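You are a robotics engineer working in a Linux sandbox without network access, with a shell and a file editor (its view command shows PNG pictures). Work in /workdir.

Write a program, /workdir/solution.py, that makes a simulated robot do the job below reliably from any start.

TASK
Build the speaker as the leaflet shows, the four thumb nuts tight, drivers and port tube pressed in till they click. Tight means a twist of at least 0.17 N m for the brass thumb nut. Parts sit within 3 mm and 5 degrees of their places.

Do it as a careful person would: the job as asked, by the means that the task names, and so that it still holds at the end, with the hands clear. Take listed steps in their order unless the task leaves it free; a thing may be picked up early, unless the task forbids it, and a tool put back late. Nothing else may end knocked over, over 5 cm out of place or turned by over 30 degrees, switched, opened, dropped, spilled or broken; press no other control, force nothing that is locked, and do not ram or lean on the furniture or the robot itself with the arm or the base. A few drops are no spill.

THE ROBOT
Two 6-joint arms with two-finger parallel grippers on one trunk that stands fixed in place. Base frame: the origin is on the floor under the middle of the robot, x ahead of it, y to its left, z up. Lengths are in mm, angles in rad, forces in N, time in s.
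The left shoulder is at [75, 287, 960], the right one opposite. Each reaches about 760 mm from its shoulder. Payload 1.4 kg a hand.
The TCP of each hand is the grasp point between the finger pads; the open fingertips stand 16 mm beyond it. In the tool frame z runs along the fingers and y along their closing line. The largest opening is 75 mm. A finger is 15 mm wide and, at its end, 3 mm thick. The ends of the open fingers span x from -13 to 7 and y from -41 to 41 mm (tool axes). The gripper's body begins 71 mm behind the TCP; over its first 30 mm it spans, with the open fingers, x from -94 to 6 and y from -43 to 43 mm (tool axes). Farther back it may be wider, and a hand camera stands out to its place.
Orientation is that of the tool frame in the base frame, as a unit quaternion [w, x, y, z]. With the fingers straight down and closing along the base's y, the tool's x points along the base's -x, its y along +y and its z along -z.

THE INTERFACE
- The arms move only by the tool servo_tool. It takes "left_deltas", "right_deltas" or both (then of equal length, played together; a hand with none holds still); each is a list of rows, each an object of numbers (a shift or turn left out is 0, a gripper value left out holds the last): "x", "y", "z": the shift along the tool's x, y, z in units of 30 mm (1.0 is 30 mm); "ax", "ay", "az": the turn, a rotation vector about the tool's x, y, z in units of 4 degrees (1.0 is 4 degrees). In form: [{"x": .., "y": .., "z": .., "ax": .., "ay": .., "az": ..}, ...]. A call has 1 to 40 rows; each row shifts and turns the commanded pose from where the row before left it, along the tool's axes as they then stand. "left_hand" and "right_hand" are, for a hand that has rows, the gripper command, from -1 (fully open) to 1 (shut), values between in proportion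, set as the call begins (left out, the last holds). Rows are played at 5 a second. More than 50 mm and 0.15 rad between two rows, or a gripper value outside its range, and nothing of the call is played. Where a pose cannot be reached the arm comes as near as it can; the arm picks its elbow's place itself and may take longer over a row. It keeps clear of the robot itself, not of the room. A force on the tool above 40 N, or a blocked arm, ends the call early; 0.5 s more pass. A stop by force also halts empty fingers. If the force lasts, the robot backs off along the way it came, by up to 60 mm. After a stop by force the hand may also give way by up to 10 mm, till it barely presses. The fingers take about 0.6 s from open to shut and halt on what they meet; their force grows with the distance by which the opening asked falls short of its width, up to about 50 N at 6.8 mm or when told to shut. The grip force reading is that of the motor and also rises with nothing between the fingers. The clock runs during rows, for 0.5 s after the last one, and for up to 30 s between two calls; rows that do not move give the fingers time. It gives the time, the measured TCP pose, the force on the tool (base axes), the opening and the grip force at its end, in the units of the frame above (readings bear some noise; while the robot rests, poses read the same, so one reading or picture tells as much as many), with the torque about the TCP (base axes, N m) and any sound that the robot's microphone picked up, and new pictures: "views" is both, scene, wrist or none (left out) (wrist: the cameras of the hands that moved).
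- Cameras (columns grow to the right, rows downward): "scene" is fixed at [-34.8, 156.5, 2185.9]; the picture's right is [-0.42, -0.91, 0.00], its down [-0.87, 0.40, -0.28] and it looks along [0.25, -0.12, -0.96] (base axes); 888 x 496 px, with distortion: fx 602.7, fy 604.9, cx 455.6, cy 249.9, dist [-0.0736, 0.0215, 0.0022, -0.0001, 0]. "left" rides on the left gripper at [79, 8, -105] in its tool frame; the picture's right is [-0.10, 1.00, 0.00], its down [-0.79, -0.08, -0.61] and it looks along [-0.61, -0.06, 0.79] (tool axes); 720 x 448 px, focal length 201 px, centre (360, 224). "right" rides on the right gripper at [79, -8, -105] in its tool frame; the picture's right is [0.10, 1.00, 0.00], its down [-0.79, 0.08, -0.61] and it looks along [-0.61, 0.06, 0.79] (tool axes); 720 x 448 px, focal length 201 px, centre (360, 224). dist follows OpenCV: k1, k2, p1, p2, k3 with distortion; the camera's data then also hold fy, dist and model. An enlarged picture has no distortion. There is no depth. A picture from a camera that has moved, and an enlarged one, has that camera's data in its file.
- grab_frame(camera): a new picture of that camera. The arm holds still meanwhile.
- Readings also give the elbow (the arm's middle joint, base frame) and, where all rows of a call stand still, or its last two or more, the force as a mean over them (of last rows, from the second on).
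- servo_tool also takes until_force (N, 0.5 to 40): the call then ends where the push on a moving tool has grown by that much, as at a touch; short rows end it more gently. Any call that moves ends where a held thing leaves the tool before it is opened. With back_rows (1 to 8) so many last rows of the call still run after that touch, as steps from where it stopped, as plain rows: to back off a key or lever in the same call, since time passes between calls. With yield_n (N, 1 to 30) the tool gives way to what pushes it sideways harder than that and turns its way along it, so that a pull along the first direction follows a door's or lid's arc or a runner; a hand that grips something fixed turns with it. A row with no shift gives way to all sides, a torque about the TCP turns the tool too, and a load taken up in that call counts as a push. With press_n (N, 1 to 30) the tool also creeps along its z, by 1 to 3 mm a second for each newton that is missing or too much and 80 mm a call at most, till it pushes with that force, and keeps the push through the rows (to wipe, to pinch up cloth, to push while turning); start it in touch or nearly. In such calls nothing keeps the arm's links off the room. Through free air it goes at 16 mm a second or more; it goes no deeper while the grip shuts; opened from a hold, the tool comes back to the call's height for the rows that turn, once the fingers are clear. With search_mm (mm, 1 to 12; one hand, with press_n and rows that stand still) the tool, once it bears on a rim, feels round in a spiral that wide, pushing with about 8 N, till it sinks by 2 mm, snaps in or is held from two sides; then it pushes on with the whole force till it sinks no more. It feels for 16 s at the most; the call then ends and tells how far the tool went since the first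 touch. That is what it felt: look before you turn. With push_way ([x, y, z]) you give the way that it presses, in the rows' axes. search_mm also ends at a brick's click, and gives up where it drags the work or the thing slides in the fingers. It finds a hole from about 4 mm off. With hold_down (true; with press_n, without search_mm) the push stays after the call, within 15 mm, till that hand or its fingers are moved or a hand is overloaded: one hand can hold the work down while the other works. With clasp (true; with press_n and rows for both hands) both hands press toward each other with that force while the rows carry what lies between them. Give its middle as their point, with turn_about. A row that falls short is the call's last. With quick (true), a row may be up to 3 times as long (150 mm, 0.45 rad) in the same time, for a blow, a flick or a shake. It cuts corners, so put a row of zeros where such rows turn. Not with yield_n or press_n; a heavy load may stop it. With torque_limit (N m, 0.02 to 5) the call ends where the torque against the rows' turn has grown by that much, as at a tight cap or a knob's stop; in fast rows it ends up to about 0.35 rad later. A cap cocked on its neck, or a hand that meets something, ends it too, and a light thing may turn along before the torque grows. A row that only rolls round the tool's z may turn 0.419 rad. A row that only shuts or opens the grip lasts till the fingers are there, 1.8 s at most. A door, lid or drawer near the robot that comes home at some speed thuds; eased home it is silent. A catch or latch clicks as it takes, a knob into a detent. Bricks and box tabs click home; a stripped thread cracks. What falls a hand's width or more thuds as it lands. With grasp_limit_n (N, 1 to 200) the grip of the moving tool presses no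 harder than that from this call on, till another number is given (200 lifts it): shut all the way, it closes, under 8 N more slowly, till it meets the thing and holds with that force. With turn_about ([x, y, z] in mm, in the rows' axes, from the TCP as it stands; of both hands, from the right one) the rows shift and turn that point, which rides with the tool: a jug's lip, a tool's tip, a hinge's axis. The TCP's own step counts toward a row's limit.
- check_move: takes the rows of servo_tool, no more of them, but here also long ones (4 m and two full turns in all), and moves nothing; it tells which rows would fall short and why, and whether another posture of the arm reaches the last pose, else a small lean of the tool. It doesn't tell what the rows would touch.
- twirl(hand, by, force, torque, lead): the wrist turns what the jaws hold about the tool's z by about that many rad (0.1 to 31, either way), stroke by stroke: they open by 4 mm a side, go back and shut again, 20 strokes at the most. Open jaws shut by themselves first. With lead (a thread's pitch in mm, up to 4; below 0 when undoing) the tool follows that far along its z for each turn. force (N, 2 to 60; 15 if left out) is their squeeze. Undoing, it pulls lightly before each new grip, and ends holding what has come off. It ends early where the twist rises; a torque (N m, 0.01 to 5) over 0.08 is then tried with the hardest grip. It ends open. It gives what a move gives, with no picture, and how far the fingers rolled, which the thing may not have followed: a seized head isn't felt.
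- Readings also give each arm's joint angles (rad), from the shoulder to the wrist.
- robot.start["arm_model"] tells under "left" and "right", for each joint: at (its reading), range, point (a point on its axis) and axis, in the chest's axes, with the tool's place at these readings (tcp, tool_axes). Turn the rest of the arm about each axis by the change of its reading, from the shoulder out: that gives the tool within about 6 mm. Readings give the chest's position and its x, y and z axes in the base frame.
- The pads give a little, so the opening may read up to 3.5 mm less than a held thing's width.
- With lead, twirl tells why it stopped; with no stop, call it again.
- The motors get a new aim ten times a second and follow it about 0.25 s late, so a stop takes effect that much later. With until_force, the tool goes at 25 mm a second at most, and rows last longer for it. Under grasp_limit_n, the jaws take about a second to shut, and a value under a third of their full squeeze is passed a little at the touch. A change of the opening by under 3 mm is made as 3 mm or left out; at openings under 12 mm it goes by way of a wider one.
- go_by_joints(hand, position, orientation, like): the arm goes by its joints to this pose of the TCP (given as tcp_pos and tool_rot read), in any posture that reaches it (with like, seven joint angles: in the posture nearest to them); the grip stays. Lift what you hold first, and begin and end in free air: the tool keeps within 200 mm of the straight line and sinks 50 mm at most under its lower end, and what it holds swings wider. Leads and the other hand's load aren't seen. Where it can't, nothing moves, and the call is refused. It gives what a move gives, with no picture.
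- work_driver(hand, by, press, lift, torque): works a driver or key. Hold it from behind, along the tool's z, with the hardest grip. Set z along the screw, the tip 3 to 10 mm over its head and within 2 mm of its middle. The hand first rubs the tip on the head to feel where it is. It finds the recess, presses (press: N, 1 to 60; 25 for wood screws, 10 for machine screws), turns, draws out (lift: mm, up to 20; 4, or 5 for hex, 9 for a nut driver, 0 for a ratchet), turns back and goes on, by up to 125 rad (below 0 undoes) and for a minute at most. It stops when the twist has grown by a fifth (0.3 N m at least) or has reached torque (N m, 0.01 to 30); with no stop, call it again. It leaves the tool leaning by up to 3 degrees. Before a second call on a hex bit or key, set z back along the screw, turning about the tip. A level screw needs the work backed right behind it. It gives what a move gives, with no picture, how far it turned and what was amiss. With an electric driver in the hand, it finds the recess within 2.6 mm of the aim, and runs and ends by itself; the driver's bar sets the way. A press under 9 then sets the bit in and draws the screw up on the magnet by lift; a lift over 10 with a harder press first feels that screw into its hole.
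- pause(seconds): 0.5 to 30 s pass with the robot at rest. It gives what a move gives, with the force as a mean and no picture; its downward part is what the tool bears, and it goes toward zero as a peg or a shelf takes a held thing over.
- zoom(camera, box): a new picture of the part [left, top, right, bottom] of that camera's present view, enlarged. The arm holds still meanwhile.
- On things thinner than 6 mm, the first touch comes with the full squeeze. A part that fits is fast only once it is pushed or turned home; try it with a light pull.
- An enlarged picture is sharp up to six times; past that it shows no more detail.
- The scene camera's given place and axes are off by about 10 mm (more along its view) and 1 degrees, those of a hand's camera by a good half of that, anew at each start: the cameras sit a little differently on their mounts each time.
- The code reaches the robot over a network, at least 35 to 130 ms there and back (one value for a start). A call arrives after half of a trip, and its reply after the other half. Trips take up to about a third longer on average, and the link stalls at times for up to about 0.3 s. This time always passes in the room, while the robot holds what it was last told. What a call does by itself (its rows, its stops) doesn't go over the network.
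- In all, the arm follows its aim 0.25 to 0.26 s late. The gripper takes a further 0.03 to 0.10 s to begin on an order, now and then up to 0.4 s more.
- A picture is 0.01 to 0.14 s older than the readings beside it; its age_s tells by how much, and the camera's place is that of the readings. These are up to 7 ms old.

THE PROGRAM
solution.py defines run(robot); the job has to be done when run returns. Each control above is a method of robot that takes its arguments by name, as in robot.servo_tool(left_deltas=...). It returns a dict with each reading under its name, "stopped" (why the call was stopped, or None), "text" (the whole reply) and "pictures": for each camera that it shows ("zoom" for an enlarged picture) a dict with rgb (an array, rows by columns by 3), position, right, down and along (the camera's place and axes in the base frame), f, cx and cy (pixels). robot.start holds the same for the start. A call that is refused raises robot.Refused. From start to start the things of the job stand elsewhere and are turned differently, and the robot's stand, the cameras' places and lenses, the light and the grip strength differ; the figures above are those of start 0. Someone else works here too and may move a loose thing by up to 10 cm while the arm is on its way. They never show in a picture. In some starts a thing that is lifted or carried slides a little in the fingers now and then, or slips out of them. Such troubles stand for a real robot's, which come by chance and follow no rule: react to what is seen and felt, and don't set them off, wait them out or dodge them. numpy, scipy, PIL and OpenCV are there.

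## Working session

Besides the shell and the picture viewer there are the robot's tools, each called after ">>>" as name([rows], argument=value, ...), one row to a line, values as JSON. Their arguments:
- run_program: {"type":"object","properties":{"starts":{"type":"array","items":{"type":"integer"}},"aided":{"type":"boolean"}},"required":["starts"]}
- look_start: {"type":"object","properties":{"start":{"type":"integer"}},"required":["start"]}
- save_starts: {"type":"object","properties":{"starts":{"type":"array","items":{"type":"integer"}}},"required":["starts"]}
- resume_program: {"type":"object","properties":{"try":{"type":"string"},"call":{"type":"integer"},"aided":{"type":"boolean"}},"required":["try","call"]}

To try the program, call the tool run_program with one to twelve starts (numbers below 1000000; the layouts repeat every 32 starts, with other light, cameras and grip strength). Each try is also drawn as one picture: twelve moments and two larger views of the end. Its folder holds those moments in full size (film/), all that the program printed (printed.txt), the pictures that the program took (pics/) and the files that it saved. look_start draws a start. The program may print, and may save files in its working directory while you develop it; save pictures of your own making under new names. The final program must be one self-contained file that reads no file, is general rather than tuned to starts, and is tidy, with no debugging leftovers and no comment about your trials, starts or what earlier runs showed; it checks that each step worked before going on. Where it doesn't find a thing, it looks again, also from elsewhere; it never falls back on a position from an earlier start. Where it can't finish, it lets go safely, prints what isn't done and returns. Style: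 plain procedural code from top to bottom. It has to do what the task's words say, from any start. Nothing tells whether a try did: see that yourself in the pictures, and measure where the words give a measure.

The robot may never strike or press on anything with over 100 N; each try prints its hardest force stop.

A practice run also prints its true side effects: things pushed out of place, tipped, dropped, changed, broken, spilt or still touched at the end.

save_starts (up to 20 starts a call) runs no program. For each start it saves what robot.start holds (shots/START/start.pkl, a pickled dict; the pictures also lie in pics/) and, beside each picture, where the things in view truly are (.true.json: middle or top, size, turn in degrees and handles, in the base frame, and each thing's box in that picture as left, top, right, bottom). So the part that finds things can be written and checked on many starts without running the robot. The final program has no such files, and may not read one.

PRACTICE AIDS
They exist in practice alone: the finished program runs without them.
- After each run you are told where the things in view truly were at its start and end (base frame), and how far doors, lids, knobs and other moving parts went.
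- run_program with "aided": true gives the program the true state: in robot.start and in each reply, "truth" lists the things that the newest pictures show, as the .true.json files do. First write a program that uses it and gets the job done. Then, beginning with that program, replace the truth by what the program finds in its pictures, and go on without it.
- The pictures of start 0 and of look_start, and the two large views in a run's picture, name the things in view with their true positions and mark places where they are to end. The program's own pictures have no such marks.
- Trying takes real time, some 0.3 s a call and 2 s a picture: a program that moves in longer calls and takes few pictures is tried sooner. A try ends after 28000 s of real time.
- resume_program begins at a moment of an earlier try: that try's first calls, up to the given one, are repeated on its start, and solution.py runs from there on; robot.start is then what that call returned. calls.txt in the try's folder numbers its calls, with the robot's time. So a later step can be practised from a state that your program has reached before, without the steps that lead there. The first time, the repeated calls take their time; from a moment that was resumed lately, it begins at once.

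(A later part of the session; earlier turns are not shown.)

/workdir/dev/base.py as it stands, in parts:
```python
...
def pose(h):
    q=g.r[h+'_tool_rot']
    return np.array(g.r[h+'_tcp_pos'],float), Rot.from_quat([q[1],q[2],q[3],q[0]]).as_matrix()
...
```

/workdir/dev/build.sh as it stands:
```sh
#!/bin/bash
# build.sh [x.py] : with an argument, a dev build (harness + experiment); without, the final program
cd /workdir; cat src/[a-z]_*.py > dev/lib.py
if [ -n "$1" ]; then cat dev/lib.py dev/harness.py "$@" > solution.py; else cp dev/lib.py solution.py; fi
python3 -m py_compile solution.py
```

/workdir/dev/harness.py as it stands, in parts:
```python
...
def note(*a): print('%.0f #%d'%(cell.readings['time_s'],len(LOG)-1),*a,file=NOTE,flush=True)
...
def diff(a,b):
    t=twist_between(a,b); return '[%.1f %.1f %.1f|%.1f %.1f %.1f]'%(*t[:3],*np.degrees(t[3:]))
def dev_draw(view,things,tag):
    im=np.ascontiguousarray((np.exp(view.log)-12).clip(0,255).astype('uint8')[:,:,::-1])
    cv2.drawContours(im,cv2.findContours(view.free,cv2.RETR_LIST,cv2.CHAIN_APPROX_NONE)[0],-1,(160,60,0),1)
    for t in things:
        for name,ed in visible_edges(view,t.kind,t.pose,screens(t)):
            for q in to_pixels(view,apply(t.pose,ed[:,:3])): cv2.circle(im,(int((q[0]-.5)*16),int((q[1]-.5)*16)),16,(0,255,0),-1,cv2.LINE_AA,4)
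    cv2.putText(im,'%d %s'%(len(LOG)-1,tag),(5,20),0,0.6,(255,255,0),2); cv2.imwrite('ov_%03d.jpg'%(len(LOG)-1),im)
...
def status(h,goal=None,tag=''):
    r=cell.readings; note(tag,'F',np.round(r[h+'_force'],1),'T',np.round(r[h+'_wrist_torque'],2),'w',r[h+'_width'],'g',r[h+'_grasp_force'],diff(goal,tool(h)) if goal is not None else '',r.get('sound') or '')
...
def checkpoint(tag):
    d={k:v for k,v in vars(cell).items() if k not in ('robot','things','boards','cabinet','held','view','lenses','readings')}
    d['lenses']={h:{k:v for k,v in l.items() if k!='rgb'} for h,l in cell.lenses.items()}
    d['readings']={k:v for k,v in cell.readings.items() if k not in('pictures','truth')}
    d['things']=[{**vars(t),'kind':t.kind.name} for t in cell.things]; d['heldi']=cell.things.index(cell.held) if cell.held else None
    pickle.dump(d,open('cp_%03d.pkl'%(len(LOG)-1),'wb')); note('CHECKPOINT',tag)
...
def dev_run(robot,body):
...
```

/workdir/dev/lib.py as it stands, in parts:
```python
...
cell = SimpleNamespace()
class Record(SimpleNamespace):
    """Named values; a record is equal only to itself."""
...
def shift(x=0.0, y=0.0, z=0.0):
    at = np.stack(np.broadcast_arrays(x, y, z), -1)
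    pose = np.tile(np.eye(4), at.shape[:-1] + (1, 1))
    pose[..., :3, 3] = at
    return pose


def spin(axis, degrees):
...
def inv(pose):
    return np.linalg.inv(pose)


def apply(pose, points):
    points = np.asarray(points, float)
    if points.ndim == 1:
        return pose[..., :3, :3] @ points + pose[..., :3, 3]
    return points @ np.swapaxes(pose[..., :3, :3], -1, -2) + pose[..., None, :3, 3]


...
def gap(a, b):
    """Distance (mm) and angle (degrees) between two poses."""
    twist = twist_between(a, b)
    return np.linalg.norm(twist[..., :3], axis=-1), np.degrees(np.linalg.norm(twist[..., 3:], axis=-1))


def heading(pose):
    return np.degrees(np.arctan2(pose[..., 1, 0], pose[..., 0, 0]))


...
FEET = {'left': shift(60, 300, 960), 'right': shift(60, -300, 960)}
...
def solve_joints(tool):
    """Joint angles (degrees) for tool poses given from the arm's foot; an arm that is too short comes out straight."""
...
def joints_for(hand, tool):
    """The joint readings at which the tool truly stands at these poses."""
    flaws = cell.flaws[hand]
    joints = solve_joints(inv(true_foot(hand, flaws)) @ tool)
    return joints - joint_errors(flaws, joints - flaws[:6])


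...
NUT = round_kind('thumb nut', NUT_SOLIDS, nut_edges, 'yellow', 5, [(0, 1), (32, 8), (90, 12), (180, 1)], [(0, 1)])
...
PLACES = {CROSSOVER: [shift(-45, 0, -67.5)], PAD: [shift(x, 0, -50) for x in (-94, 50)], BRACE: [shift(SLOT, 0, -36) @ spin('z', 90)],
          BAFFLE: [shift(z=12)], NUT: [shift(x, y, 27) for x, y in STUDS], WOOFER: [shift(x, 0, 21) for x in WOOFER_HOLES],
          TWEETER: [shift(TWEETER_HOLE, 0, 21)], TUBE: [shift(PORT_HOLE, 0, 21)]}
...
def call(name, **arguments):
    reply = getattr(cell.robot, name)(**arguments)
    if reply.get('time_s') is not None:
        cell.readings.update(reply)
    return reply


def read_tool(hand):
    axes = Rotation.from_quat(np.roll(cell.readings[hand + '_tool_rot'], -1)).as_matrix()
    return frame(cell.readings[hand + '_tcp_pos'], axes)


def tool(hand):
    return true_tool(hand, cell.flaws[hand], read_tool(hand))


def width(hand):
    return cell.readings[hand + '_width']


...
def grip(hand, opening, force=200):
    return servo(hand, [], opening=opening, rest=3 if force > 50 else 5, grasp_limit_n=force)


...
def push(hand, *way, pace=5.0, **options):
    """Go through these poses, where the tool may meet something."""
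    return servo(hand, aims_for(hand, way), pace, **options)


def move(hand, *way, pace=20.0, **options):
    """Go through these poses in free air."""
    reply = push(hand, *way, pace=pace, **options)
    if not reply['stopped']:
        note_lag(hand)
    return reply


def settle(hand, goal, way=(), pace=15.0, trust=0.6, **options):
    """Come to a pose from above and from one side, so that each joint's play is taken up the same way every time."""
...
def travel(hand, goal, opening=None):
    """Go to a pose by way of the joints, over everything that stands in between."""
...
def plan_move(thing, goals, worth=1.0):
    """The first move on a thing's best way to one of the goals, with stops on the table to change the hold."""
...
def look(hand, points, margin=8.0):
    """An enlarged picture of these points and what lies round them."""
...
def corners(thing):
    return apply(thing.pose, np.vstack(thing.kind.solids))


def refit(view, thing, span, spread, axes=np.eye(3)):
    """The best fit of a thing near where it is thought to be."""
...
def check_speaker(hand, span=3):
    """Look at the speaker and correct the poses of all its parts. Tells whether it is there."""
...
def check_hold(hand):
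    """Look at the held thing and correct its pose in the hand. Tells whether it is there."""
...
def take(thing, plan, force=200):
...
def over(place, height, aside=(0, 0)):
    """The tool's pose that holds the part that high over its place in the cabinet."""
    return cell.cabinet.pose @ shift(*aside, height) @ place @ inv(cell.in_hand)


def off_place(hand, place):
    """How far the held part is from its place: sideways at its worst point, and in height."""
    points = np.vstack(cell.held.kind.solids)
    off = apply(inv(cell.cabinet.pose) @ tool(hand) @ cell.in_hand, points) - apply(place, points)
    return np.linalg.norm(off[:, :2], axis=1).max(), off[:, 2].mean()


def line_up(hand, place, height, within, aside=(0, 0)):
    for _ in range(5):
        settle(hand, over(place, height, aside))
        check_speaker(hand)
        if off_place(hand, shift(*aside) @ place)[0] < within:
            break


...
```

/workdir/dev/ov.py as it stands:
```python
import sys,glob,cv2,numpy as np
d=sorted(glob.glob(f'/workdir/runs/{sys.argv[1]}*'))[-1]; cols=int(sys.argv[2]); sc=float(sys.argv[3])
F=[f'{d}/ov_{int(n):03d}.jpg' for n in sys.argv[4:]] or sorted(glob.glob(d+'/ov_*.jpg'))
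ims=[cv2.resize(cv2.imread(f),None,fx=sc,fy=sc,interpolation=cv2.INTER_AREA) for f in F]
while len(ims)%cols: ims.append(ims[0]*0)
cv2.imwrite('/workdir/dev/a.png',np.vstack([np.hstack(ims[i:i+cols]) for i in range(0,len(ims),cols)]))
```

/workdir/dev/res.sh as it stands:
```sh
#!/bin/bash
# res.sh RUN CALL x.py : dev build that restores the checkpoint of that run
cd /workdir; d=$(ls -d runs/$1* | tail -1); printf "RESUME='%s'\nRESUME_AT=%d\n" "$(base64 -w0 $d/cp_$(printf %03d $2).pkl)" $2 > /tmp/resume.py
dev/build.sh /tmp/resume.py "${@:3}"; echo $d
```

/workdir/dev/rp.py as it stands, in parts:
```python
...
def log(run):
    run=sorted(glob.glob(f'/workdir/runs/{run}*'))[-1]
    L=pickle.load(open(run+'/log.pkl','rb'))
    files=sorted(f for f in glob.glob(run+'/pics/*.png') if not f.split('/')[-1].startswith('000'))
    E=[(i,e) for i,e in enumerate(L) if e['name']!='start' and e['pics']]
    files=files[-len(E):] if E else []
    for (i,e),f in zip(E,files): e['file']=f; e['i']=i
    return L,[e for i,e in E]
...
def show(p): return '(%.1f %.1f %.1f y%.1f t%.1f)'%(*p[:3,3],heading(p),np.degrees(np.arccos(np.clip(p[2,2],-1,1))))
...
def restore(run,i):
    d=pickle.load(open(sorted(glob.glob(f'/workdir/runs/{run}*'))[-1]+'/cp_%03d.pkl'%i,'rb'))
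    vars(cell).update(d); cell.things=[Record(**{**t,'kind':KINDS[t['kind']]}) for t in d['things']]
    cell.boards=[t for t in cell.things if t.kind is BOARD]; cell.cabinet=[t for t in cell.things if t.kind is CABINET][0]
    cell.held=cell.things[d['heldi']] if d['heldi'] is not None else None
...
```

```bash
cd /workdir && cat runs/021*/note.txt | sed 's/lag \[[^]]*\]//' | cut -c1-160
```

```text
220 #121 refit window brace 0.71 n88 [-1.9 -0.5 -0.4|0.4 -0.1 0.5]
222 #123 refit cabinet 0.89 n464 [1.2 1.4 -0.2|0.0 -0.0 0.2]
222 #123 off 1.4 72.1 [0.9 -1.0 72.1|-0.2 0.3 -0.1]  F [ 1. -1. -0.] w 8.4
224 #125 refit cabinet 0.90 n470 [0.1 -0.1 0.1|-0.0 -0.0 0.0]
224 #125 off 1.9 69.2 [-1.4 -0.5 69.2|-0.4 0.5 0.1]  F [ 1. -2. -0.] w 8.4
226 #127 refit cabinet 0.90 n473 [-0.0 0.0 0.2|0.0 0.0 -0.0]
226 #127 off 0.7 73.0 [-0.5 -0.2 73.0|-0.1 0.0 0.1]  F [ 1. -2.  1.] w 8.4
228 #129 refit cabinet 0.90 n474 [-0.3 0.1 -0.0|-0.0 -0.0 -0.0]
228 #129 off 0.4 74.4 [-0.2 0.3 74.4|-0.0 -0.1 -0.0]  F [ 1. -1.  1.] w 8.4
229 #130 off 1.0 65.9 [0.6 0.6 65.9|0.2 -0.2 -0.0]  F [ 2. -2.  0.] w 8.4
229 #130 True
229 #130 off 1.0 65.9 [0.6 0.6 65.9|0.2 -0.2 -0.0]  F [ 2. -2.  0.] w 8.4
231 #132 refit cabinet 0.91 n479 [0.1 -0.1 -0.3|0.0 0.0 -0.0]
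231 #132 off 1.4 73.0 [1.2 0.4 73.0|0.3 -0.1 0.0]  F [ 1. -0.  0.] w 8.4
233 #134 refit cabinet 0.90 n466 [0.0 0.2 0.3|-0.0 -0.0 0.0]
233 #134 off 0.8 69.0 [-0.4 -0.6 69.0|-0.1 0.1 -0.0]  F [ 1. -2.  0.] w 8.4
235 #136 refit cabinet 0.91 n477 [0.2 -0.0 -0.4|0.0 0.0 -0.0]
235 #136 off 1.1 72.1 [0.9 0.1 72.1|0.1 -0.2 -0.0]  F [1. 0. 0.] w 8.4
237 #138 refit cabinet 0.90 n468 [0.1 -0.2 0.1|-0.0 -0.0 0.0]
237 #138 off 1.1 68.8 [-1.1 -0.3 68.8|-0.0 0.0 -0.0]  F [ 0. -2.  1.] w 8.4
239 #140 refit cabinet 0.91 n480 [-0.5 0.2 -0.3|-0.0 0.0 -0.0]
239 #140 off 1.0 71.6 [0.6 0.7 71.6|-0.0 -0.2 -0.1]  F [ 0. -1.  0.] w 8.4
241 #141 off 0.7 58.4 [-0.6 0.2 58.4|-0.1 -0.1 -0.0]  F [-1.  2. -0.] w 8.4
241 #141 True
245 #142 off 0.6 0.4 [-0.1 0.5 0.4|0.0 -0.3 -0.1]  F [ 0. -1.  2.] w 8.4
245 #143 refit window brace 0.75 n56 [0.1 -0.2 0.1|-0.5 -0.2 0.4]
249 #147 refit cabinet 0.92 n454 [-0.2 -0.2 0.6|-0.0 0.0 -0.0]
249 #148 refit window brace 0.78 n91 [0.7 -0.8 0.4|-0.1 -1.7 0.2]
249 #148 CHECKPOINT done window brace
254 #150 refit baffle 0.87 n358 [1.0 -0.0 -0.9|-0.3 -0.0 -0.1]
261 #155 refit baffle 0.84 n301 [2.0 -0.8 0.0|-0.1 2.3 1.1]
261 #155 inhand [-2.0 -0.8 -1.2|0.0 1.9 -1.0]
266 #157 refit cabinet 0.81 n165 [0.1 -0.5 0.2|-0.0 -0.0 -0.0]
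266 #158 refit baffle 0.84 n301 [-0.2 -0.3 -0.0|0.0 0.3 0.1]
266 #158 CHECKPOINT before baffle
269 #160 refit cabinet 0.78 n75 [0.1 0.7 -0.0|0.0 0.0 0.1]
269 #160 off 1.0 29.1 [0.6 -0.6 29.1|-0.1 -0.3 0.0]  F [ 0. -1. -2.] w 20.9
270 #162 refit cabinet 0.82 n131 [-0.5 -0.3 -0.1|-0.0 -0.1 -0.1]
270 #162 off 1.4 30.4 [-0.0 1.0 30.4|0.4 -0.1 0.1]  F [ 0. -1. -2.] w 20.9
272 #164 refit cabinet 0.81 n131 [0.1 -0.1 0.1|0.0 -0.1 0.0]
272 #164 off 0.9 31.5 [0.4 0.4 31.5|0.1 -0.1 0.1]  F [ 0.  0. -1.] w 20.9
274 #166 refit cabinet 0.67 n96 [0.1 -0.1 -0.3|0.1 0.0 0.0]
274 #166 off 0.5 28.6 [-0.4 0.0 28.6|-0.0 -0.1 0.1]  F [ 0.  0. -2.] w 20.9
276 #167 off 1.6 19.0 [0.1 -1.2 19.0|-0.0 -0.0 -0.1]  F [ 4. -4. -2.] w 20.6
276 #167 True
278 #168 off 0.9 1.9 [-0.4 -0.4 1.9|0.2 -0.0 -0.1]  F [ 0. -1.  0.] w 20.6
278 #169 refit baffle 0.86 n276 [0.0 0.0 -0.1|-0.8 -0.0 -0.1]
282 #173 refit baffle 0.82 n307 [-0.7 -0.1 0.2|-0.3 -0.2 -0.2]
282 #174 refit baffle 0.82 n305 [0.0 -0.0 0.0|0.0 -0.1 0.0]
282 #174 CHECKPOINT done baffle
```

```bash
cd /workdir/dev && python3 - <<'E'
from rp import *
L,E=log('021')
restore('019',120); h='left'; aim=cell.aims[h]
for i,e in enumerate(L):
    if i<=120 or e['name']!='servo_tool' or i>142: continue
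    for r in e['kw'][h+'_deltas']:
        d=shift(*[30*r.get(k,0) for k in 'xyz']); d[:3,:3]=Rotation.from_rotvec(np.radians([4*r.get(k,0) for k in ('ax','ay','az')])).as_matrix(); aim=aim@d
    cell.readings=e['state']; qa,qr=(solve_joints(inv(FEET[h])@p) for p in (aim,read_tool(h)))
    print(i,len(e['kw'][h+'_deltas']),e['state']['time_s'],'aim',qa,'lag',qa-qr,'xyz',(read_tool(h)-aim)[:3,3])
E
```

```text
122 6 221.6 aim [42.6  45.87 58.09 69.83  2.7  53.66] lag [-0.21 -0.56  0.68 -0.31  0.07 -0.16] xyz [-0.66 -2.12 -1.31]
124 6 223.5 aim [42.41 45.49 58.5  69.58  2.71 53.64] lag [-0.17 -0.96  0.46 -0.23  0.11 -0.18] xyz [-1.25 -1.31 -5.32]
126 7 225.6 aim [42.44 45.11 58.46 69.56  2.72 53.63] lag [-0.15 -0.71  0.26 -0.14  0.18 -0.21] xyz [-1.34 -1.23 -4.26]
128 6 227.5 aim [42.47 45.13 58.27 69.67  2.76 53.6 ] lag [-0.11 -0.57  0.16 -0.08  0.21 -0.1 ] xyz [-1.19 -0.97 -3.6 ]
130 6 229.4 aim [42.53 45.2  60.45 67.43  2.8  53.65] lag [-0.13 -0.47  0.39 -0.17  0.15 -0.12] xyz [-0.67 -1.45 -1.8 ]
131 7 231.4 aim [42.52 45.13 59.21 68.74  2.8  53.64] lag [-0.27 -0.63  0.88 -0.5  -0.03 -0.25] xyz [-0.73 -2.27 -1.  ]
133 6 233.3 aim [42.46 45.22 59.5  68.55  2.69 53.58] lag [-0.18 -0.53  0.26 -0.18  0.15 -0.19] xyz [-1.49 -1.34 -2.88]
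135 6 235.2 aim [42.43 45.19 59.38 68.62  2.72 53.58] lag [-0.21 -0.58  0.81 -0.44  0.15 -0.19] xyz [-0.77 -2.35 -0.84]
137 6 237.1 aim [42.41 45.29 59.52 68.54  2.75 53.56] lag [-0.18 -0.35 -0.    0.05  0.13 -0.16] xyz [-1.41 -1.27 -2.63]
139 6 238.9 aim [42.44 45.43 59.09 68.79  2.75 53.61] lag [-0.13 -0.38  0.42 -0.2   0.28  0.03] xyz [-0.91 -1.64 -0.94]
141 6 240.8 aim [42.51 45.47 61.52 66.4   2.83 53.74] lag [-0.03 -0.38 -0.07  0.22  0.37  0.07] xyz [-0.83 -0.93 -3.09]
142 18 245.0 aim [42.58 48.55 70.82 54.    2.83 53.81] lag [-0.04  0.15  0.38 -0.47  0.35  0.18] xyz [-0.66 -1.08  2.92]
```

```bash
cd /workdir/dev && cat > x5.py <<'E'
def body():
    c=cell.cabinet; h='right'
    t=min((t for t in cell.things if t.kind is NUT),key=lambda t:np.linalg.norm(t.pose[:2,3]-(370,-270)))
    span,G=NUT.grips[0]; NUT.grips=[(span,G[[24]])]; note(show(G[24]))
    place=PLACES[NUT][3] if apply(c.pose@PLACES[NUT][3],np.zeros(3))[1]<-50 else PLACES[NUT][2]
    p=plan_move(t,(c.pose@shift(z=12)@place)[None]); h=p.hand; note('PLAN',h,p.merit,p.final,show(p.goal@p.grasp))
    place=shift(z=-12)@inv(c.pose)@p.goal
    ok=take(t,p); note('inhand',ok,diff(inv(p.grasp),cell.in_hand),width(h))
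    travel(h,over(place,35)); check_speaker(h,8); check_hold(h)
    line_up(h,place,17,0.5); checkpoint('above stud')
    for z in (13,11,9,7,5):
        push(h,over(place,z),pace=2); off_place(h,place); status(h)
    check_hold(h); check_speaker(h); off_place(h,place); checkpoint('on stud')
    r=call('twirl',hand=h,by=6.3,force=15,torque=0.25,lead=1.0); note(r['text'][:900]); cell.aims[h]=read_tool(h); off_place(h,place)
    cell.held=None
    v=look(h,corners(t)); f=refit(v,t,4,[2,2,6,4,4,4]); dev_draw(v,[Record(kind=t.kind,pose=f.pose)],'final'); note(diff(c.pose@place,f.pose))
    checkpoint('twirled')
def run(robot): dev_run(robot,body)
E
cd .. && dev/res.sh 021 174 dev/x5.py
```

```text
runs/021_start17
```

>>> resume_program(try="runs/021_start17", call=174)

```text
start 17: the program ran to its end; ended at 379 s after 30 calls; force stops 0; side effects: none; picture: runs/022_start17/film.png
truly, at the start (base frame, mm): speaker cabinet middle [379.0, -23.0, 794.0], turned -79.0 degrees; crossover middle [402.0, 231.0, 768.0], turned -119.0 degrees; window brace middle [401.0, 381.0, 782.0], turned -90.0 degrees; damping pad middle [320.0, 309.0, 768.0], turned -102.0 degrees; damping pad middle [320.0, 236.0, 768.0], turned 0.0 degrees; speaker baffle middle [518.0, 295.0, 768.0], turned -90.0 degrees; woofer middle [554.0, -257.0, 768.0], turned 34.0 degrees; woofer middle [505.0, -367.0, 768.0], turned -102.0 degrees; tweeter middle [456.0, -297.0, 761.0], turned -86.0 degrees; port tube middle [358.0, -393.0, 765.0], turned -8.0 degrees; brass thumb nut middle [533.0, -150.0, 747.0], turned 40.0 degrees; brass thumb nut middle [367.0, -278.0, 755.0], turned -13.0 degrees; brass thumb nut middle [300.0, -290.0, 755.0], turned 170.0 degrees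; brass thumb nut middle [574.0, -443.0, 755.0], turned 83.0 degrees; cabinet parts board middle [430.0, 295.0, 753.0], turned -90.0 degrees; purple plug middle [552.0, 464.0, 747.0], turned -90.0 degrees
truly, at the end (base frame, mm): speaker cabinet middle [378.0, -24.0, 794.0], turned -79.0 degrees; crossover middle [371.0, 12.0, 769.0], turned -79.0 degrees; window brace middle [381.0, -30.0, 789.0], turned -169.0 degrees; damping pad middle [360.0, 60.0, 775.0], turned 101.0 degrees; damping pad middle [390.0, -80.0, 775.0], turned 100.0 degrees; speaker baffle middle [381.0, -32.0, 831.0], turned -79.0 degrees; woofer middle [554.0, -257.0, 768.0], turned 34.0 degrees; woofer middle [505.0, -367.0, 768.0], turned -102.0 degrees; tweeter middle [456.0, -297.0, 761.0], turned -86.0 degrees; port tube middle [357.0, -409.0, 765.0], turned -88.0 degrees; brass thumb nut middle [533.0, -150.0, 747.0], turned 40.0 degrees; brass thumb nut middle [365.0, -161.0, 850.0], turned -53.0 degrees; brass thumb nut middle [300.0, -290.0, 755.0], turned 170.0 degrees; brass thumb nut middle [574.0, -443.0, 755.0], turned 83.0 degrees; driver parts board middle [445.0, -362.0, 746.0], turned -90.0 degrees; speaker leaflet middle [750.0, -48.0, 873.0], turned -86.0 degrees
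```

```bash
cd /workdir && cat runs/022*/note.txt | sed 's/lag \[[^]]*\]//' | cut -c1-260
```

```text
282 #174 (-0.0 0.0 7.0 y180.0 t0.0)
282 #174 PLAN right 0.9477967806400439 True (365.3 -151.5 872.8 y102.8 t0.4)
294 #177 refit thumb nut 0.84 n74 [-1.7 1.4 -1.5|-0.7 0.9 -0.3]
300 #182 refit thumb nut 0.79 n44 [-0.2 0.6 0.2|-0.5 -0.2 0.0]
300 #182 inhand True [0.1 -0.0 -2.1|0.1 -0.6 0.0] 21.6
304 #184 refit baffle 0.90 n183 [-0.1 1.8 -0.2|0.3 0.2 0.2]
304 #185 refit thumb nut 0.79 n44 [0.0 -0.0 -0.0|-0.1 -0.0 0.0]
306 #187 refit baffle 0.87 n167 [-0.6 0.4 0.0|0.1 0.2 0.0]
306 #187 off 1.1 17.6 [0.8 0.6 17.6|0.3 -0.5 0.1]  F [-1.  0.  0.] w 21.6
308 #189 refit baffle 0.82 n158 [0.4 -0.4 0.2|0.0 0.2 -0.0]
308 #189 off 0.6 17.3 [-0.4 -0.4 17.3|0.3 -0.2 0.2]  F [-0.  0. -1.] w 21.6
310 #191 refit baffle 0.82 n158 [0.3 -0.5 0.1|-0.0 0.1 -0.1]
310 #191 off 0.7 17.6 [-0.7 -0.2 17.6|0.4 0.0 -0.0]  F [ 0. -0.  0.] w 21.6
312 #193 refit baffle 0.84 n162 [0.1 -0.1 -0.0|-0.0 0.0 0.0]
312 #193 off 0.5 17.4 [-0.5 -0.2 17.4|-0.1 -0.0 -0.1]  F [0. 0. 0.] w 21.6
314 #195 refit baffle 0.83 n161 [-0.8 0.7 -0.1|-0.0 0.1 0.1]
314 #195 off 1.1 17.1 [0.4 -1.0 17.1|0.2 0.0 0.1]  F [ 0. -1.  0.] w 21.6
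314 #195 CHECKPOINT above stud
315 #196 off 0.4 12.5 [0.3 -0.3 12.5|-0.1 0.1 -0.1]  F [0. 0. 0.] w 21.6
315 #196  F [0.3 0.  0.2] T [0.   0.03 0.03] w 21.6 g 50.6  
316 #197 off 0.3 9.8 [0.3 0.1 9.8|-0.1 0.1 -0.1]  F [-2. -0.  0.] w 21.6
316 #197  F [-2.2 -0.2  0. ] T [-0.04  0.04  0.02] w 21.6 g 49.9  
317 #198 off 1.0 8.0 [0.9 -0.1 8.0|-0.1 0.1 -0.1]  F [ 0. -0.  1.] w 21.6
317 #198  F [ 0.1 -0.4  1.1] T [-0.02  0.05 -0.01] w 21.6 g 50.0  
318 #199 off 0.7 6.1 [0.5 0.4 6.1|0.1 0.1 -0.1]  F [ 0. -0.  0.] w 21.4
318 #199  F [ 0.2 -0.4  0.1] T [ 0.   -0.02 -0.04] w 21.4 g 49.7  
320 #200 off 0.9 4.4 [0.9 0.1 4.4|-0.1 0.1 -0.2]  F [-1.  0.  1.] w 21.4
320 #200  F [-1.2  0.   1.2] T [ 0.09 -0.36 -0.04] w 21.4 g 49.5  
320 #201 refit thumb nut 0.77 n44 [0.0 -0.2 -0.3|-0.5 -0.3 0.0]
320 #202 refit baffle 0.82 n148 [0.3 -0.7 -0.2|0.0 0.0 -0.1]
320 #202 off 0.6 4.3 [0.4 0.3 4.3|0.1 -0.5 0.0]  F [-1.  0.  1.] w 21.4
320 #202 CHECKPOINT on stud
379 #203 time_s: 379.2
left_tcp_pos: [200.6, 439.9, 1045.9]
left_tool_rot: [0.186, -0.374, 0.905, 0.079]
left_force: [0.4, -0.4, 0.1]
left_mean force: [0.01, 0.09, 0.25]
left_wrist_torque: [0.03, 0.02, 0.0]
left_width: 23.8
left_grasp_force: 0.0
left_joint angles: [-0.778, -0.445, 0.0, 1.909, 1.271, 1.576, 0.005]
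left_elbow: [-7.0, 234.2, 1197.9]
right_tcp_pos: [363.1, -161.3, 856.3]
right_tool_rot: [-0.022, 0.676, 0.737, -0.012]
right_force: [1.4, 0.2, -0.1]
right_mean force: [0.72, -0.19, -0.02]
right_wrist_torque: [0.01, 0.01, 0.01]
right_width: 74.9
right_grasp_force: 0.0
right_joint angles: [0.286, 0.333, 0.0, 1.946, 0.906, 1.545, 1.77]
right_elbow: [162.1, -269.9, 1209.2]
chest position: [0.1, 0.0, 960.0]
chest axes: [[1.0, 0.0, 0.0], [0.0, 1.0, 0.0], [0.0, 0.0, 1.0]]
fingers rolled: 0.663
strokes: 2
379 #203 off 3.4 0.2 [0.2 -1.5 0.2|0.4 -0.3 -8.9]  F [ 1.  0. -0.] w 74.9
379 #204 refit thumb nut 0.81 n71 [-0.9 0.5 0.1|-0.3 0.1 0.0]
379 #204 [-0.9 0.1 4.5|-0.7 -0.1 0.0]
379 #204 CHECKPOINT twirled
```

```bash
cd /workdir/dev && python3 - <<'E'
from rp import *
L,E=log('022')
r=L[203]['r']; print(r['text'][760:]); print({k:v for k,v in r.items() if k not in('text',) and not k.startswith(('left','right','chest'))})
print(L[202]['state']['right_joint angles'],L[202]['state']['right_tcp_pos'])
E
tail -5 ../runs/022*/calls.txt; cat ../runs/022*/printed.txt; cd ..; python3 dev/ov.py 022 3 0.6 185 201 204
```

```text
0.0, 0.0, 1.0]]
fingers rolled: 0.663
strokes: 2
{'stopped': None, 'time_s': 379.2, 'fingers rolled': 0.663, 'strokes': 2}
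[0.283, 0.361, 0.0, 1.888, 0.942, 1.546, 1.611] [364.9, -161.5, 860.8]
200 319.6 s servo_tool
201 319.6 s zoom
202 319.7 s zoom
203 379.2 s twirl
204 379.3 s zoom
```

View /workdir/dev/a.png

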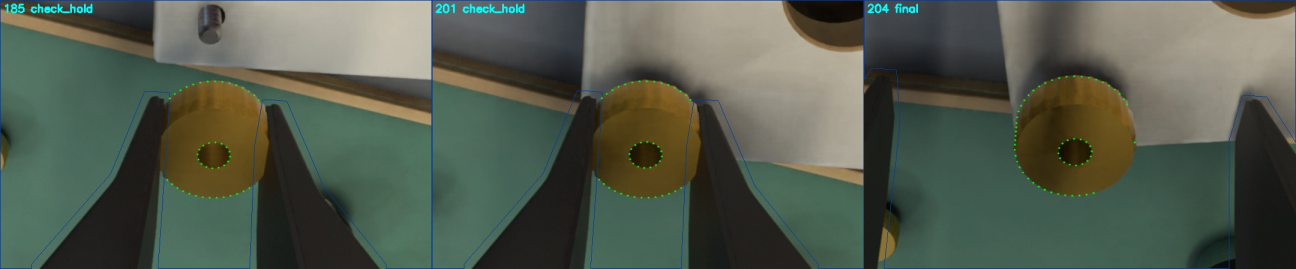

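```bash
cd /workdir/dev && cat > x6.py <<'E'
def body():
    c=cell.cabinet; h='right'; t=cell.held
    place=min(PLACES[NUT],key=lambda p:gap(c.pose@p,t.pose)[0])
    push(h,tool(h)); grip(h,32); cell.held=None; t.pose=c.pose@shift(z=4.5)@place
    def at(j6,z):
        P=c.pose@shift(z=z)@place@spin('z',np.arange(0,360,3.))@spin('y',180)@shift(z=-7)
        q=joints_for(h,P)[:,5]; return P[[np.argmin(abs(q-j)) for j in np.atleast_1d(j6)]]
    z=4.5
    for k in range(12):
        j=joints_for(h,tool(h))[5]
        move(h,*at(np.linspace(j,-100,int((j+100)/7)+2),z),pace=30)
        v=look(h,corners(t)); f=refit(v,t,3,[2,2,3,1,1,1]); t.pose=f.pose; note('nut',diff(c.pose@place,f.pose),'tool',diff(at(-100,z)[0],tool(h)))
        if k%3==0: check_speaker(h)
        z=(inv(c.pose@place)@f.pose)[2,3]
        push(h,at(-100,z)[0],opening=0,grasp_limit_n=15,rest=5); status(h)
        out=[]
        for j in range(-100,100,40):
            r=push(h,*at(np.linspace(j,j+40,7)[1:],z-(j+140)/360),pace=30,rest=0,torque_limit=0.3)
            R=cell.readings; out.append('%.2f/%.0f/%.1f'%(R[h+'_wrist_torque'][2],R[h+'_force'][2],(solve_joints(inv(FEET[h])@cell.aims[h])-solve_joints(inv(FEET[h])@read_tool(h)))[5]))
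            if r['stopped']: break
        note(*out,R.get('sound'),diff(at(j+40,z-.5)[0],tool(h))[:16])
        if r['stopped'] or abs(R[h+'_wrist_torque'][2])>0.15: checkpoint('snug'); break
        grip(h,32)
def run(robot): dev_run(robot,body)
E
cd .. && dev/res.sh 022 202 dev/x6.py
```

```text
runs/022_start17
```

>>> resume_program(try="runs/022_start17", call=202)

```text
start 17: the program ran to its end; ended at 334 s after 9 calls; force stops 0; side effects: none; picture: runs/023_start17/film.png
truly, at the start (base frame, mm): speaker cabinet middle [379.0, -23.0, 794.0], turned -79.0 degrees; crossover middle [402.0, 231.0, 768.0], turned -119.0 degrees; window brace middle [401.0, 381.0, 782.0], turned -90.0 degrees; damping pad middle [320.0, 309.0, 768.0], turned -102.0 degrees; damping pad middle [320.0, 236.0, 768.0], turned 0.0 degrees; speaker baffle middle [518.0, 295.0, 768.0], turned -90.0 degrees; woofer middle [554.0, -257.0, 768.0], turned 34.0 degrees; woofer middle [505.0, -367.0, 768.0], turned -102.0 degrees; tweeter middle [456.0, -297.0, 761.0], turned -86.0 degrees; port tube middle [358.0, -393.0, 765.0], turned -8.0 degrees; brass thumb nut middle [533.0, -150.0, 747.0], turned 40.0 degrees; brass thumb nut middle [367.0, -278.0, 755.0], turned -13.0 degrees; brass thumb nut middle [300.0, -290.0, 755.0], turned 170.0 degrees; brass thumb nut middle [574.0, -443.0, 755.0], turned 83.0 degrees; cabinet parts board middle [430.0, 295.0, 753.0], turned -90.0 degrees; purple plug middle [552.0, 464.0, 747.0], turned -90.0 degrees
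truly, at the end (base frame, mm): speaker cabinet middle [378.0, -24.0, 794.0], turned -79.0 degrees; crossover middle [371.0, 12.0, 769.0], turned -79.0 degrees; window brace middle [381.0, -30.0, 789.0], turned -169.0 degrees; damping pad middle [360.0, 60.0, 775.0], turned 101.0 degrees; damping pad middle [390.0, -80.0, 775.0], turned 100.0 degrees; speaker baffle middle [381.0, -32.0, 831.0], turned -79.0 degrees; woofer middle [554.0, -257.0, 768.0], turned 34.0 degrees; woofer middle [505.0, -367.0, 768.0], turned -102.0 degrees; tweeter middle [456.0, -297.0, 761.0], turned -86.0 degrees; port tube middle [357.0, -409.0, 765.0], turned -88.0 degrees; brass thumb nut middle [533.0, -150.0, 747.0], turned 40.0 degrees; brass thumb nut middle [365.0, -161.0, 850.0], turned -11.0 degrees; brass thumb nut middle [300.0, -290.0, 755.0], turned 170.0 degrees; brass thumb nut middle [574.0, -443.0, 755.0], turned 83.0 degrees; driver parts board middle [445.0, -362.0, 746.0], turned -90.0 degrees; speaker leaflet middle [750.0, -48.0, 873.0], turned -86.0 degrees
```

```bash
cd /workdir && cat runs/023*/note.txt | grep -v 'refit thumb' | cut -c1-200
```

```text
324 #206 nut [-0.3 0.0 4.5|-0.1 -0.2 0.0] tool [-0.6 -0.6 -2.7|0.4 0.5 -0.0]
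324 #207 refit baffle 0.88 n152 [-0.3 0.5 -0.3|-0.1 -0.1 0.0]
326 #208  F [ 1.1 -0.6 -0.2] T [0.04 0.05 0.05] w 22.3 g 10.1  
334 #211 STOP servo_tool stopped in row 9 (right hand): the held thing left the tool; the commanded pose is now the measured one
334 #211 -0.13/1/0.9 -0.03/-1/0.6 0.01/-2/0.0 None [12.0 9.8 -0.1|1
334 #211 CHECKPOINT snug
```

```bash
cd /workdir/dev && python3 - <<'E'
from rp import *
L,E=log('023')
restore('022',202); h='right'; aim=cell.aims[h]
for i,e in enumerate(L):
    if i<=202 or e['name']!='servo_tool': continue
    for r in e['kw'][h+'_deltas']:
        d=shift(*[30*r.get(k,0) for k in 'xyz']); d[:3,:3]=Rotation.from_rotvec(np.radians([4*r.get(k,0) for k in ('ax','ay','az')])).as_matrix(); aim=aim@d
    cell.readings=e['state']; qa,qr=(solve_joints(inv(FEET[h])@p) for p in (aim,read_tool(h)))
    print(i,len(e['kw'][h+'_deltas']),e['state']['time_s'],'aim',qa,'lag',qa-qr,show(tool(h)),width(h),e['state'][h+'_grasp_force'],e['state'][h+'_force'])
E
```

```text
203 2 320.7 aim [-15.89  21.13 108.15  53.85   1.72 -92.24] lag [ 0.2   0.45 -0.07 -0.23  0.33  0.  ] (365.7 -151.3 862.6 y103.0 t178.8) 21.4 50.2 [-0.8, -0.5, 1.0]
204 3 322.1 aim [-15.89  21.13 108.15  53.85   1.72 -92.24] lag [ 0.16  0.48 -0.11 -0.18  0.17 -0.04] (365.6 -151.1 862.7 y103.0 t178.7) 32.4 0.0 [-0.1, -0.4, 0.8]
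205 4 323.5 aim [-16.43  19.98 109.1   54.1    1.02 -98.79] lag [-0.09 -0.06 -0.13  0.   -0.23 -0.28] (365.0 -151.1 861.9 y97.0 t178.7) 32.4 0.1 [1.0, 0.1, 0.5]
208 6 325.5 aim [-16.92  19.44 109.05  54.27   0.36 -99.27] lag [ 0.07 -0.29 -0.27  0.33 -0.08 -0.08] (365.3 -149.5 862.8 y97.0 t179.3) 22.3 10.1 [1.1, -0.6, -0.2]
209 7 328.2 aim [-17.55  25.22 100.85  56.62   0.38 -60.89] lag [-0.03 -0.06 -0.38  0.2   0.16  0.92] (365.5 -150.3 863.3 y134.9 t179.3) 23.0 15.8 [-2.1, -1.3, 1.4]
210 9 331.1 aim [-21.36  29.85  93.86  58.93   0.46 -19.71] lag [-0.17  0.07 -0.2   1.5   0.59  0.57] (371.9 -149.6 863.7 y-179.9 t178.9) 21.8 14.9 [-3.8, -1.3, -0.6]
211 9 333.8 aim [-26.4   30.11  93.43  59.06   0.56  20.25] lag [ 0.15 -0.29  0.67  2.74 -0.32  1.27] (377.3 -140.2 864.0 y-135.3 t177.3) 0.0 20.7 [-1.6, -0.2, -1.6]
```

```bash
cd /workdir/dev && sed -i "s/q=joints_for(h,P)\[:,5\]/q=-joints_for(h,P)[:,5]/; s/j=joints_for(h,tool(h))\[5\]/j=-joints_for(h,tool(h))[5]/" x6.py && cd .. && dev/res.sh 022 202 dev/x6.py
```

```text
runs/022_start17
```

>>> resume_program(try="runs/022_start17", call=202)

```text
start 17: the program ran to its end; ended at 596 s after 115 calls; force stops 0; side effects: none; picture: runs/024_start17/film.png
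truly, at the start (base frame, mm): speaker cabinet middle [379.0, -23.0, 794.0], turned -79.0 degrees; crossover middle [402.0, 231.0, 768.0], turned -119.0 degrees; window brace middle [401.0, 381.0, 782.0], turned -90.0 degrees; damping pad middle [320.0, 309.0, 768.0], turned -102.0 degrees; damping pad middle [320.0, 236.0, 768.0], turned 0.0 degrees; speaker baffle middle [518.0, 295.0, 768.0], turned -90.0 degrees; woofer middle [554.0, -257.0, 768.0], turned 34.0 degrees; woofer middle [505.0, -367.0, 768.0], turned -102.0 degrees; tweeter middle [456.0, -297.0, 761.0], turned -86.0 degrees; port tube middle [358.0, -393.0, 765.0], turned -8.0 degrees; brass thumb nut middle [533.0, -150.0, 747.0], turned 40.0 degrees; brass thumb nut middle [367.0, -278.0, 755.0], turned -13.0 degrees; brass thumb nut middle [300.0, -290.0, 755.0], turned 170.0 degrees; brass thumb nut middle [574.0, -443.0, 755.0], turned 83.0 degrees; cabinet parts board middle [430.0, 295.0, 753.0], turned -90.0 degrees; purple plug middle [552.0, 464.0, 747.0], turned -90.0 degrees
truly, at the end (base frame, mm): speaker cabinet middle [379.0, -23.0, 794.0], turned -79.0 degrees; crossover middle [371.0, 12.0, 769.0], turned -79.0 degrees; damping pad middle [360.0, 61.0, 775.0], turned 101.0 degrees; damping pad middle [390.0, -79.0, 775.0], turned 100.0 degrees; speaker baffle middle [381.0, -32.0, 831.0], turned -79.0 degrees; woofer middle [554.0, -257.0, 768.0], turned 34.0 degrees; woofer middle [505.0, -367.0, 768.0], turned -102.0 degrees; tweeter middle [456.0, -297.0, 761.0], turned -86.0 degrees; port tube middle [357.0, -409.0, 765.0], turned -88.0 degrees; brass thumb nut middle [533.0, -150.0, 747.0], turned 40.0 degrees; brass thumb nut middle [365.0, -161.0, 844.0], turned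 -34.0 degrees; brass thumb nut middle [300.0, -290.0, 755.0], turned 170.0 degrees; brass thumb nut middle [574.0, -443.0, 755.0], turned 83.0 degrees; driver parts board middle [445.0, -362.0, 746.0], turned -90.0 degrees; speaker leaflet middle [750.0, -48.0, 873.0], turned -86.0 degrees; cabinet parts board middle [431.0, 295.0, 753.0], turned -90.0 degrees
```

```bash
cd /workdir && cat runs/024*/note.txt | grep -v 'refit thumb' | cut -c1-200
```

```text
332 #207 nut [-0.1 -1.2 4.4|-0.1 -0.0 -0.0] tool [-0.9 0.8 -3.7|0.1 0.6 -0.5]
332 #208 refit baffle 0.80 n198 [0.9 -3.1 0.4|-0.3 -0.0 0.1]
334 #209  F [1.  0.6 0.4] T [-0.09  0.07  0.  ] w 23.3 g 12.1  
345 #214 0.06/-0/-0.4 0.04/-0/-0.3 0.01/-0/-0.5 0.05/0/-0.5 0.05/-1/-0.5 None [-0.3 0.7 -2.0|-
357 #218 nut [-0.7 2.0 3.0|0.2 -0.2 -0.2] tool [0.3 2.1 -0.0|0.0 -0.2 0.0]
359 #219  F [0.3 0.4 0. ] T [-0.01 -0.08 -0.02] w 23.3 g 12.6  
370 #224 0.09/1/-0.0 0.06/-1/-0.0 0.06/1/0.1 0.01/1/0.1 0.10/-0/-0.0 None [-0.7 1.9 -0.3|0
381 #228 nut [-0.9 2.0 2.3|0.2 -0.3 -0.1] tool [-0.0 -0.1 0.3|0.0 -0.2 0.2]
383 #229  F [ 0.9 -0.8 -0.3] T [0.   0.   0.04] w 22.6 g 11.0  
395 #234 0.06/-1/0.1 0.05/-1/-0.0 0.06/1/0.2 0.05/2/0.1 0.05/-1/-0.4 None [-0.5 3.9 0.4|1.
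406 #238 nut [-1.1 1.8 1.7|0.2 -0.4 -0.1] tool [-0.8 0.1 -0.6|-0.1 0.1 0.2]
406 #239 refit baffle 0.80 n195 [-0.2 -0.3 0.1|-0.1 -0.1 0.0]
408 #240  F [ 0.2 -0.8 -0.5] T [-0.02  0.01 -0.01] w 22.8 g 12.2  
420 #245 0.08/0/0.1 0.06/-2/0.3 0.02/0/-0.0 0.01/-0/0.1 0.05/0/0.1 None [-0.2 3.2 0.4|0.
431 #249 nut [-1.0 2.1 0.7|0.2 -0.3 -0.1] tool [-0.8 -0.5 0.1|-0.0 0.1 -0.6]
433 #250  F [-0.2 -0.5  0.3] T [ 0.01  0.02 -0.02] w 23.3 g 13.1  
444 #255 0.07/-0/0.1 0.07/0/0.4 0.05/0/-0.0 0.01/0/0.3 0.05/0/0.1 None [-0.2 3.1 0.6|0.
456 #259 nut [-0.6 1.6 0.4|0.2 -0.4 -0.2] tool [-0.9 2.0 0.2|0.1 0.0 0.3]
458 #260  F [-0.5 -0.3  1.1] T [-0.02  0.   -0.03] w 23.3 g 12.9  
469 #265 0.06/-1/0.4 0.03/-1/0.5 0.03/1/0.4 0.08/1/0.6 0.06/0/0.7 None [-0.3 1.8 0.1|0.
480 #269 nut [-0.4 2.1 -0.2|0.2 -0.5 -0.2] tool [0.4 0.6 1.3|-0.0 -0.2 0.2]
480 #270 refit baffle 0.80 n196 [0.5 -0.0 0.2|0.0 -0.1 -0.0]
482 #271  F [ 0.6  0.2 -0.2] T [-0.02  0.04 -0.03] w 22.3 g 10.8  
494 #276 0.04/-0/0.5 0.09/2/0.7 0.06/1/0.7 0.05/2/0.6 0.04/1/0.8 None [-0.6 3.2 -0.0|0
506 #280 nut [-1.2 2.3 -0.8|0.2 -0.4 -0.1] tool [-0.6 0.4 -1.5|0.1 -0.1 -0.2]
507 #281  F [-0.4  0.   0.9] T [ 0.02 -0.13 -0.03] w 22.8 g 12.3  
519 #286 0.04/-2/0.6 0.05/-1/0.7 0.06/-0/0.8 0.07/0/0.8 0.05/-2/1.0 None [-0.8 3.2 -0.5|0
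531 #290 nut [-1.4 2.6 -1.3|0.3 -0.4 -0.1] tool [0.2 1.0 0.9|0.1 -0.0 0.2]
532 #291  F [0.2 0.1 0.3] T [ 0.06  0.01 -0.01] w 23.3 g 12.7  
544 #296 0.03/0/0.8 0.06/-3/0.8 0.03/0/0.8 0.04/0/1.1 0.04/1/0.9 None [-0.9 4.0 0.6|0.
555 #300 nut [-1.4 2.6 -2.3|0.4 -0.4 -0.1] tool [-0.6 -0.4 -0.3|-0.0 -0.1 -0.3]
555 #301 refit baffle 0.78 n181 [-0.8 0.3 -0.1|0.0 -0.0 0.1]
557 #302  F [-0.1 -0.9  0.4] T [ 0.08 -0.07 -0.03] w 23.3 g 12.4  
569 #307 0.03/-0/0.4 0.08/-1/0.6 0.04/-0/0.9 0.03/0/0.7 0.06/-0/0.8 None [-0.7 3.1 0.2|0.
580 #311 nut [-1.0 1.6 -3.0|0.4 -0.3 -0.3] tool [0.5 0.2 -0.5|-0.1 0.1 0.2]
582 #312  F [-0.2  0.1 -0.1] T [ 0.07 -0.06 -0.03] w 22.8 g 12.4  
596 #317 STOP servo_tool stopped in row 7 (right hand): the held thing left the tool; the commanded pose is now the measured one
596 #317 0.13/1/-0.1 0.10/-0/0.5 0.06/-0/0.6 0.07/2/0.7 0.00/1/0.0 None [2.9 -15.3 -0.7|
596 #317 CHECKPOINT snug
```

```bash
cd /workdir/dev && cat > x7.py <<'E'
def body():
    c=cell.cabinet; h='right'; t=min((t for t in cell.things if t.kind is NUT),key=lambda t:-t.pose[2,3])
    place=min(PLACES[NUT],key=lambda p:gap(c.pose@p,t.pose)[0])
    move(h,shift(z=25)@tool(h)); grip(h,36)
    P=spin('z',np.arange(0,360,1.))@spin('y',180)@shift(z=-7)
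    G=P[np.argmin(abs(joints_for(h,c.pose@place@P)[:,5]+30))]
    travel(h,c.pose@place@shift(z=15)@G); check_speaker(h); t.pose=c.pose@place
    v=look(h,corners(t)); f=refit(v,t,3,[2,2,3,1,1,1]); note('nut',diff(c.pose@place,f.pose))
    settle(h,c.pose@place@G); grip(h,0); status(h,c.pose@place@G); checkpoint('gripped')
    y0=heading(tool(h))
    for a in list(range(3,31,3))+list(range(36,70,6)):
        r=push(h,c.pose@place@spin('z',-a)@G,pace=6,rest=2); R=cell.readings
        note(a,'%.1f'%((y0-heading(tool(h))+180)%360-180),R[h+'_wrist_torque'],R[h+'_force'],R[h+'_width'],r.get('sound') or '',[l for l in r['text'].split('\n') if 'sound' in l or 'hear' in l])
        if r['stopped']: break
    grip(h,36); move(h,shift(z=25)@tool(h)); check_speaker(h)
def run(robot): dev_run(robot,body)
E
cd .. && dev/res.sh 024 317 dev/x7.py
```

```text
runs/024_start17
```

>>> resume_program(try="runs/024_start17", call=317)

```text
start 17: the program ran to its end; ended at 629 s after 26 calls; force stops 0; side effects: none; picture: runs/025_start17/film.png
truly, at the start (base frame, mm): speaker cabinet middle [379.0, -23.0, 794.0], turned -79.0 degrees; crossover middle [402.0, 231.0, 768.0], turned -119.0 degrees; window brace middle [401.0, 381.0, 782.0], turned -90.0 degrees; damping pad middle [320.0, 309.0, 768.0], turned -102.0 degrees; damping pad middle [320.0, 236.0, 768.0], turned 0.0 degrees; speaker baffle middle [518.0, 295.0, 768.0], turned -90.0 degrees; woofer middle [554.0, -257.0, 768.0], turned 34.0 degrees; woofer middle [505.0, -367.0, 768.0], turned -102.0 degrees; tweeter middle [456.0, -297.0, 761.0], turned -86.0 degrees; port tube middle [358.0, -393.0, 765.0], turned -8.0 degrees; brass thumb nut middle [533.0, -150.0, 747.0], turned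 40.0 degrees; brass thumb nut middle [367.0, -278.0, 755.0], turned -13.0 degrees; brass thumb nut middle [300.0, -290.0, 755.0], turned 170.0 degrees; brass thumb nut middle [574.0, -443.0, 755.0], turned 83.0 degrees; cabinet parts board middle [430.0, 295.0, 753.0], turned -90.0 degrees; purple plug middle [552.0, 464.0, 747.0], turned -90.0 degrees
truly, at the end (base frame, mm): speaker cabinet middle [379.0, -23.0, 794.0], turned -79.0 degrees; crossover middle [371.0, 12.0, 769.0], turned -79.0 degrees; window brace middle [381.0, -30.0, 789.0], turned -169.0 degrees; damping pad middle [361.0, 61.0, 775.0], turned 101.0 degrees; damping pad middle [390.0, -79.0, 775.0], turned 100.0 degrees; speaker baffle middle [381.0, -32.0, 831.0], turned -79.0 degrees; woofer middle [554.0, -257.0, 768.0], turned 34.0 degrees; woofer middle [505.0, -367.0, 768.0], turned -102.0 degrees; port tube middle [357.0, -409.0, 765.0], turned -88.0 degrees; brass thumb nut middle [533.0, -150.0, 747.0], turned 40.0 degrees; brass thumb nut middle [365.0, -161.0, 844.0], turned -67.0 degrees; brass thumb nut middle [300.0, -290.0, 755.0], turned 170.0 degrees; brass thumb nut middle [574.0, -443.0, 755.0], turned 83.0 degrees; driver parts board middle [445.0, -362.0, 746.0], turned -90.0 degrees; speaker leaflet middle [750.0, -48.0, 873.0], turned -86.0 degrees; cabinet parts board middle [431.0, 295.0, 753.0], turned -90.0 degrees
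```

```bash
cd /workdir; cat runs/025*/note.txt | cut -c1-200
```

```text
603 #321 refit baffle 0.84 n278 [-1.3 3.0 -0.8|-0.2 -0.3 -0.4]
603 #322 refit thumb nut 0.78 n69 [1.4 0.4 -2.0|0.1 0.1 0.0]
603 #322 nut [1.4 0.4 -2.0|0.1 0.1 0.0]
607 #324  F [ 0.2 -0.8  0.7] T [ 0.08 -0.05  0.02] w 21.4 g 50.6 [0.1 0.6 0.0|0.5 -0.1 0.1] 
607 #324 CHECKPOINT gripped
608 #325 3 0.9 [-0.02, 0.03, 0.26] [2.9, 0.6, 1.9] 21.4  []
609 #326 6 3.7 [0.23, -0.09, 0.25] [1.6, -1.6, 2.3] 21.4  []
610 #327 9 6.1 [0.08, 0.0, 0.29] [1.2, -0.8, 2.6] 21.4  []
612 #328 12 8.9 [0.13, -0.15, 0.34] [2.2, -0.6, 2.2] 21.4  []
613 #329 15 11.8 [0.1, -0.12, 0.39] [2.8, -1.0, 2.9] 21.4  []
614 #330 18 14.5 [-0.03, 0.06, 0.46] [2.9, 0.5, 2.4] 21.4  []
615 #331 21 17.3 [0.09, 0.07, 0.49] [1.4, 0.1, 3.1] 21.4  []
616 #332 24 20.0 [0.15, -0.32, 0.47] [1.1, 0.0, 2.3] 21.4  []
617 #333 27 22.7 [-0.28, 0.28, 0.62] [1.4, 1.2, 2.4] 21.6  []
619 #334 30 25.1 [-0.07, -0.14, 0.62] [2.4, 0.7, 3.6] 21.6  []
620 #335 36 30.9 [0.05, -0.19, 0.66] [1.0, -0.5, 2.0] 21.6  []
621 #336 42 36.8 [-0.09, 0.26, 0.75] [2.7, -1.9, 2.1] 21.8  []
623 #337 48 42.7 [-0.07, 0.05, 0.74] [2.5, 0.1, 3.6] 22.3  []
624 #338 54 49.4 [0.02, -0.26, 0.61] [1.6, 0.1, 1.8] 22.8  []
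626 #339 60 56.3 [-0.22, 0.24, 0.59] [5.3, 2.0, 1.2] 22.8  []
627 #340 66 63.2 [-0.12, -0.02, 0.41] [1.1, 0.6, 2.2] 22.6  []
629 #343 refit baffle 0.84 n158 [0.9 -0.1 0.1|0.4 0.1 -0.1]
```

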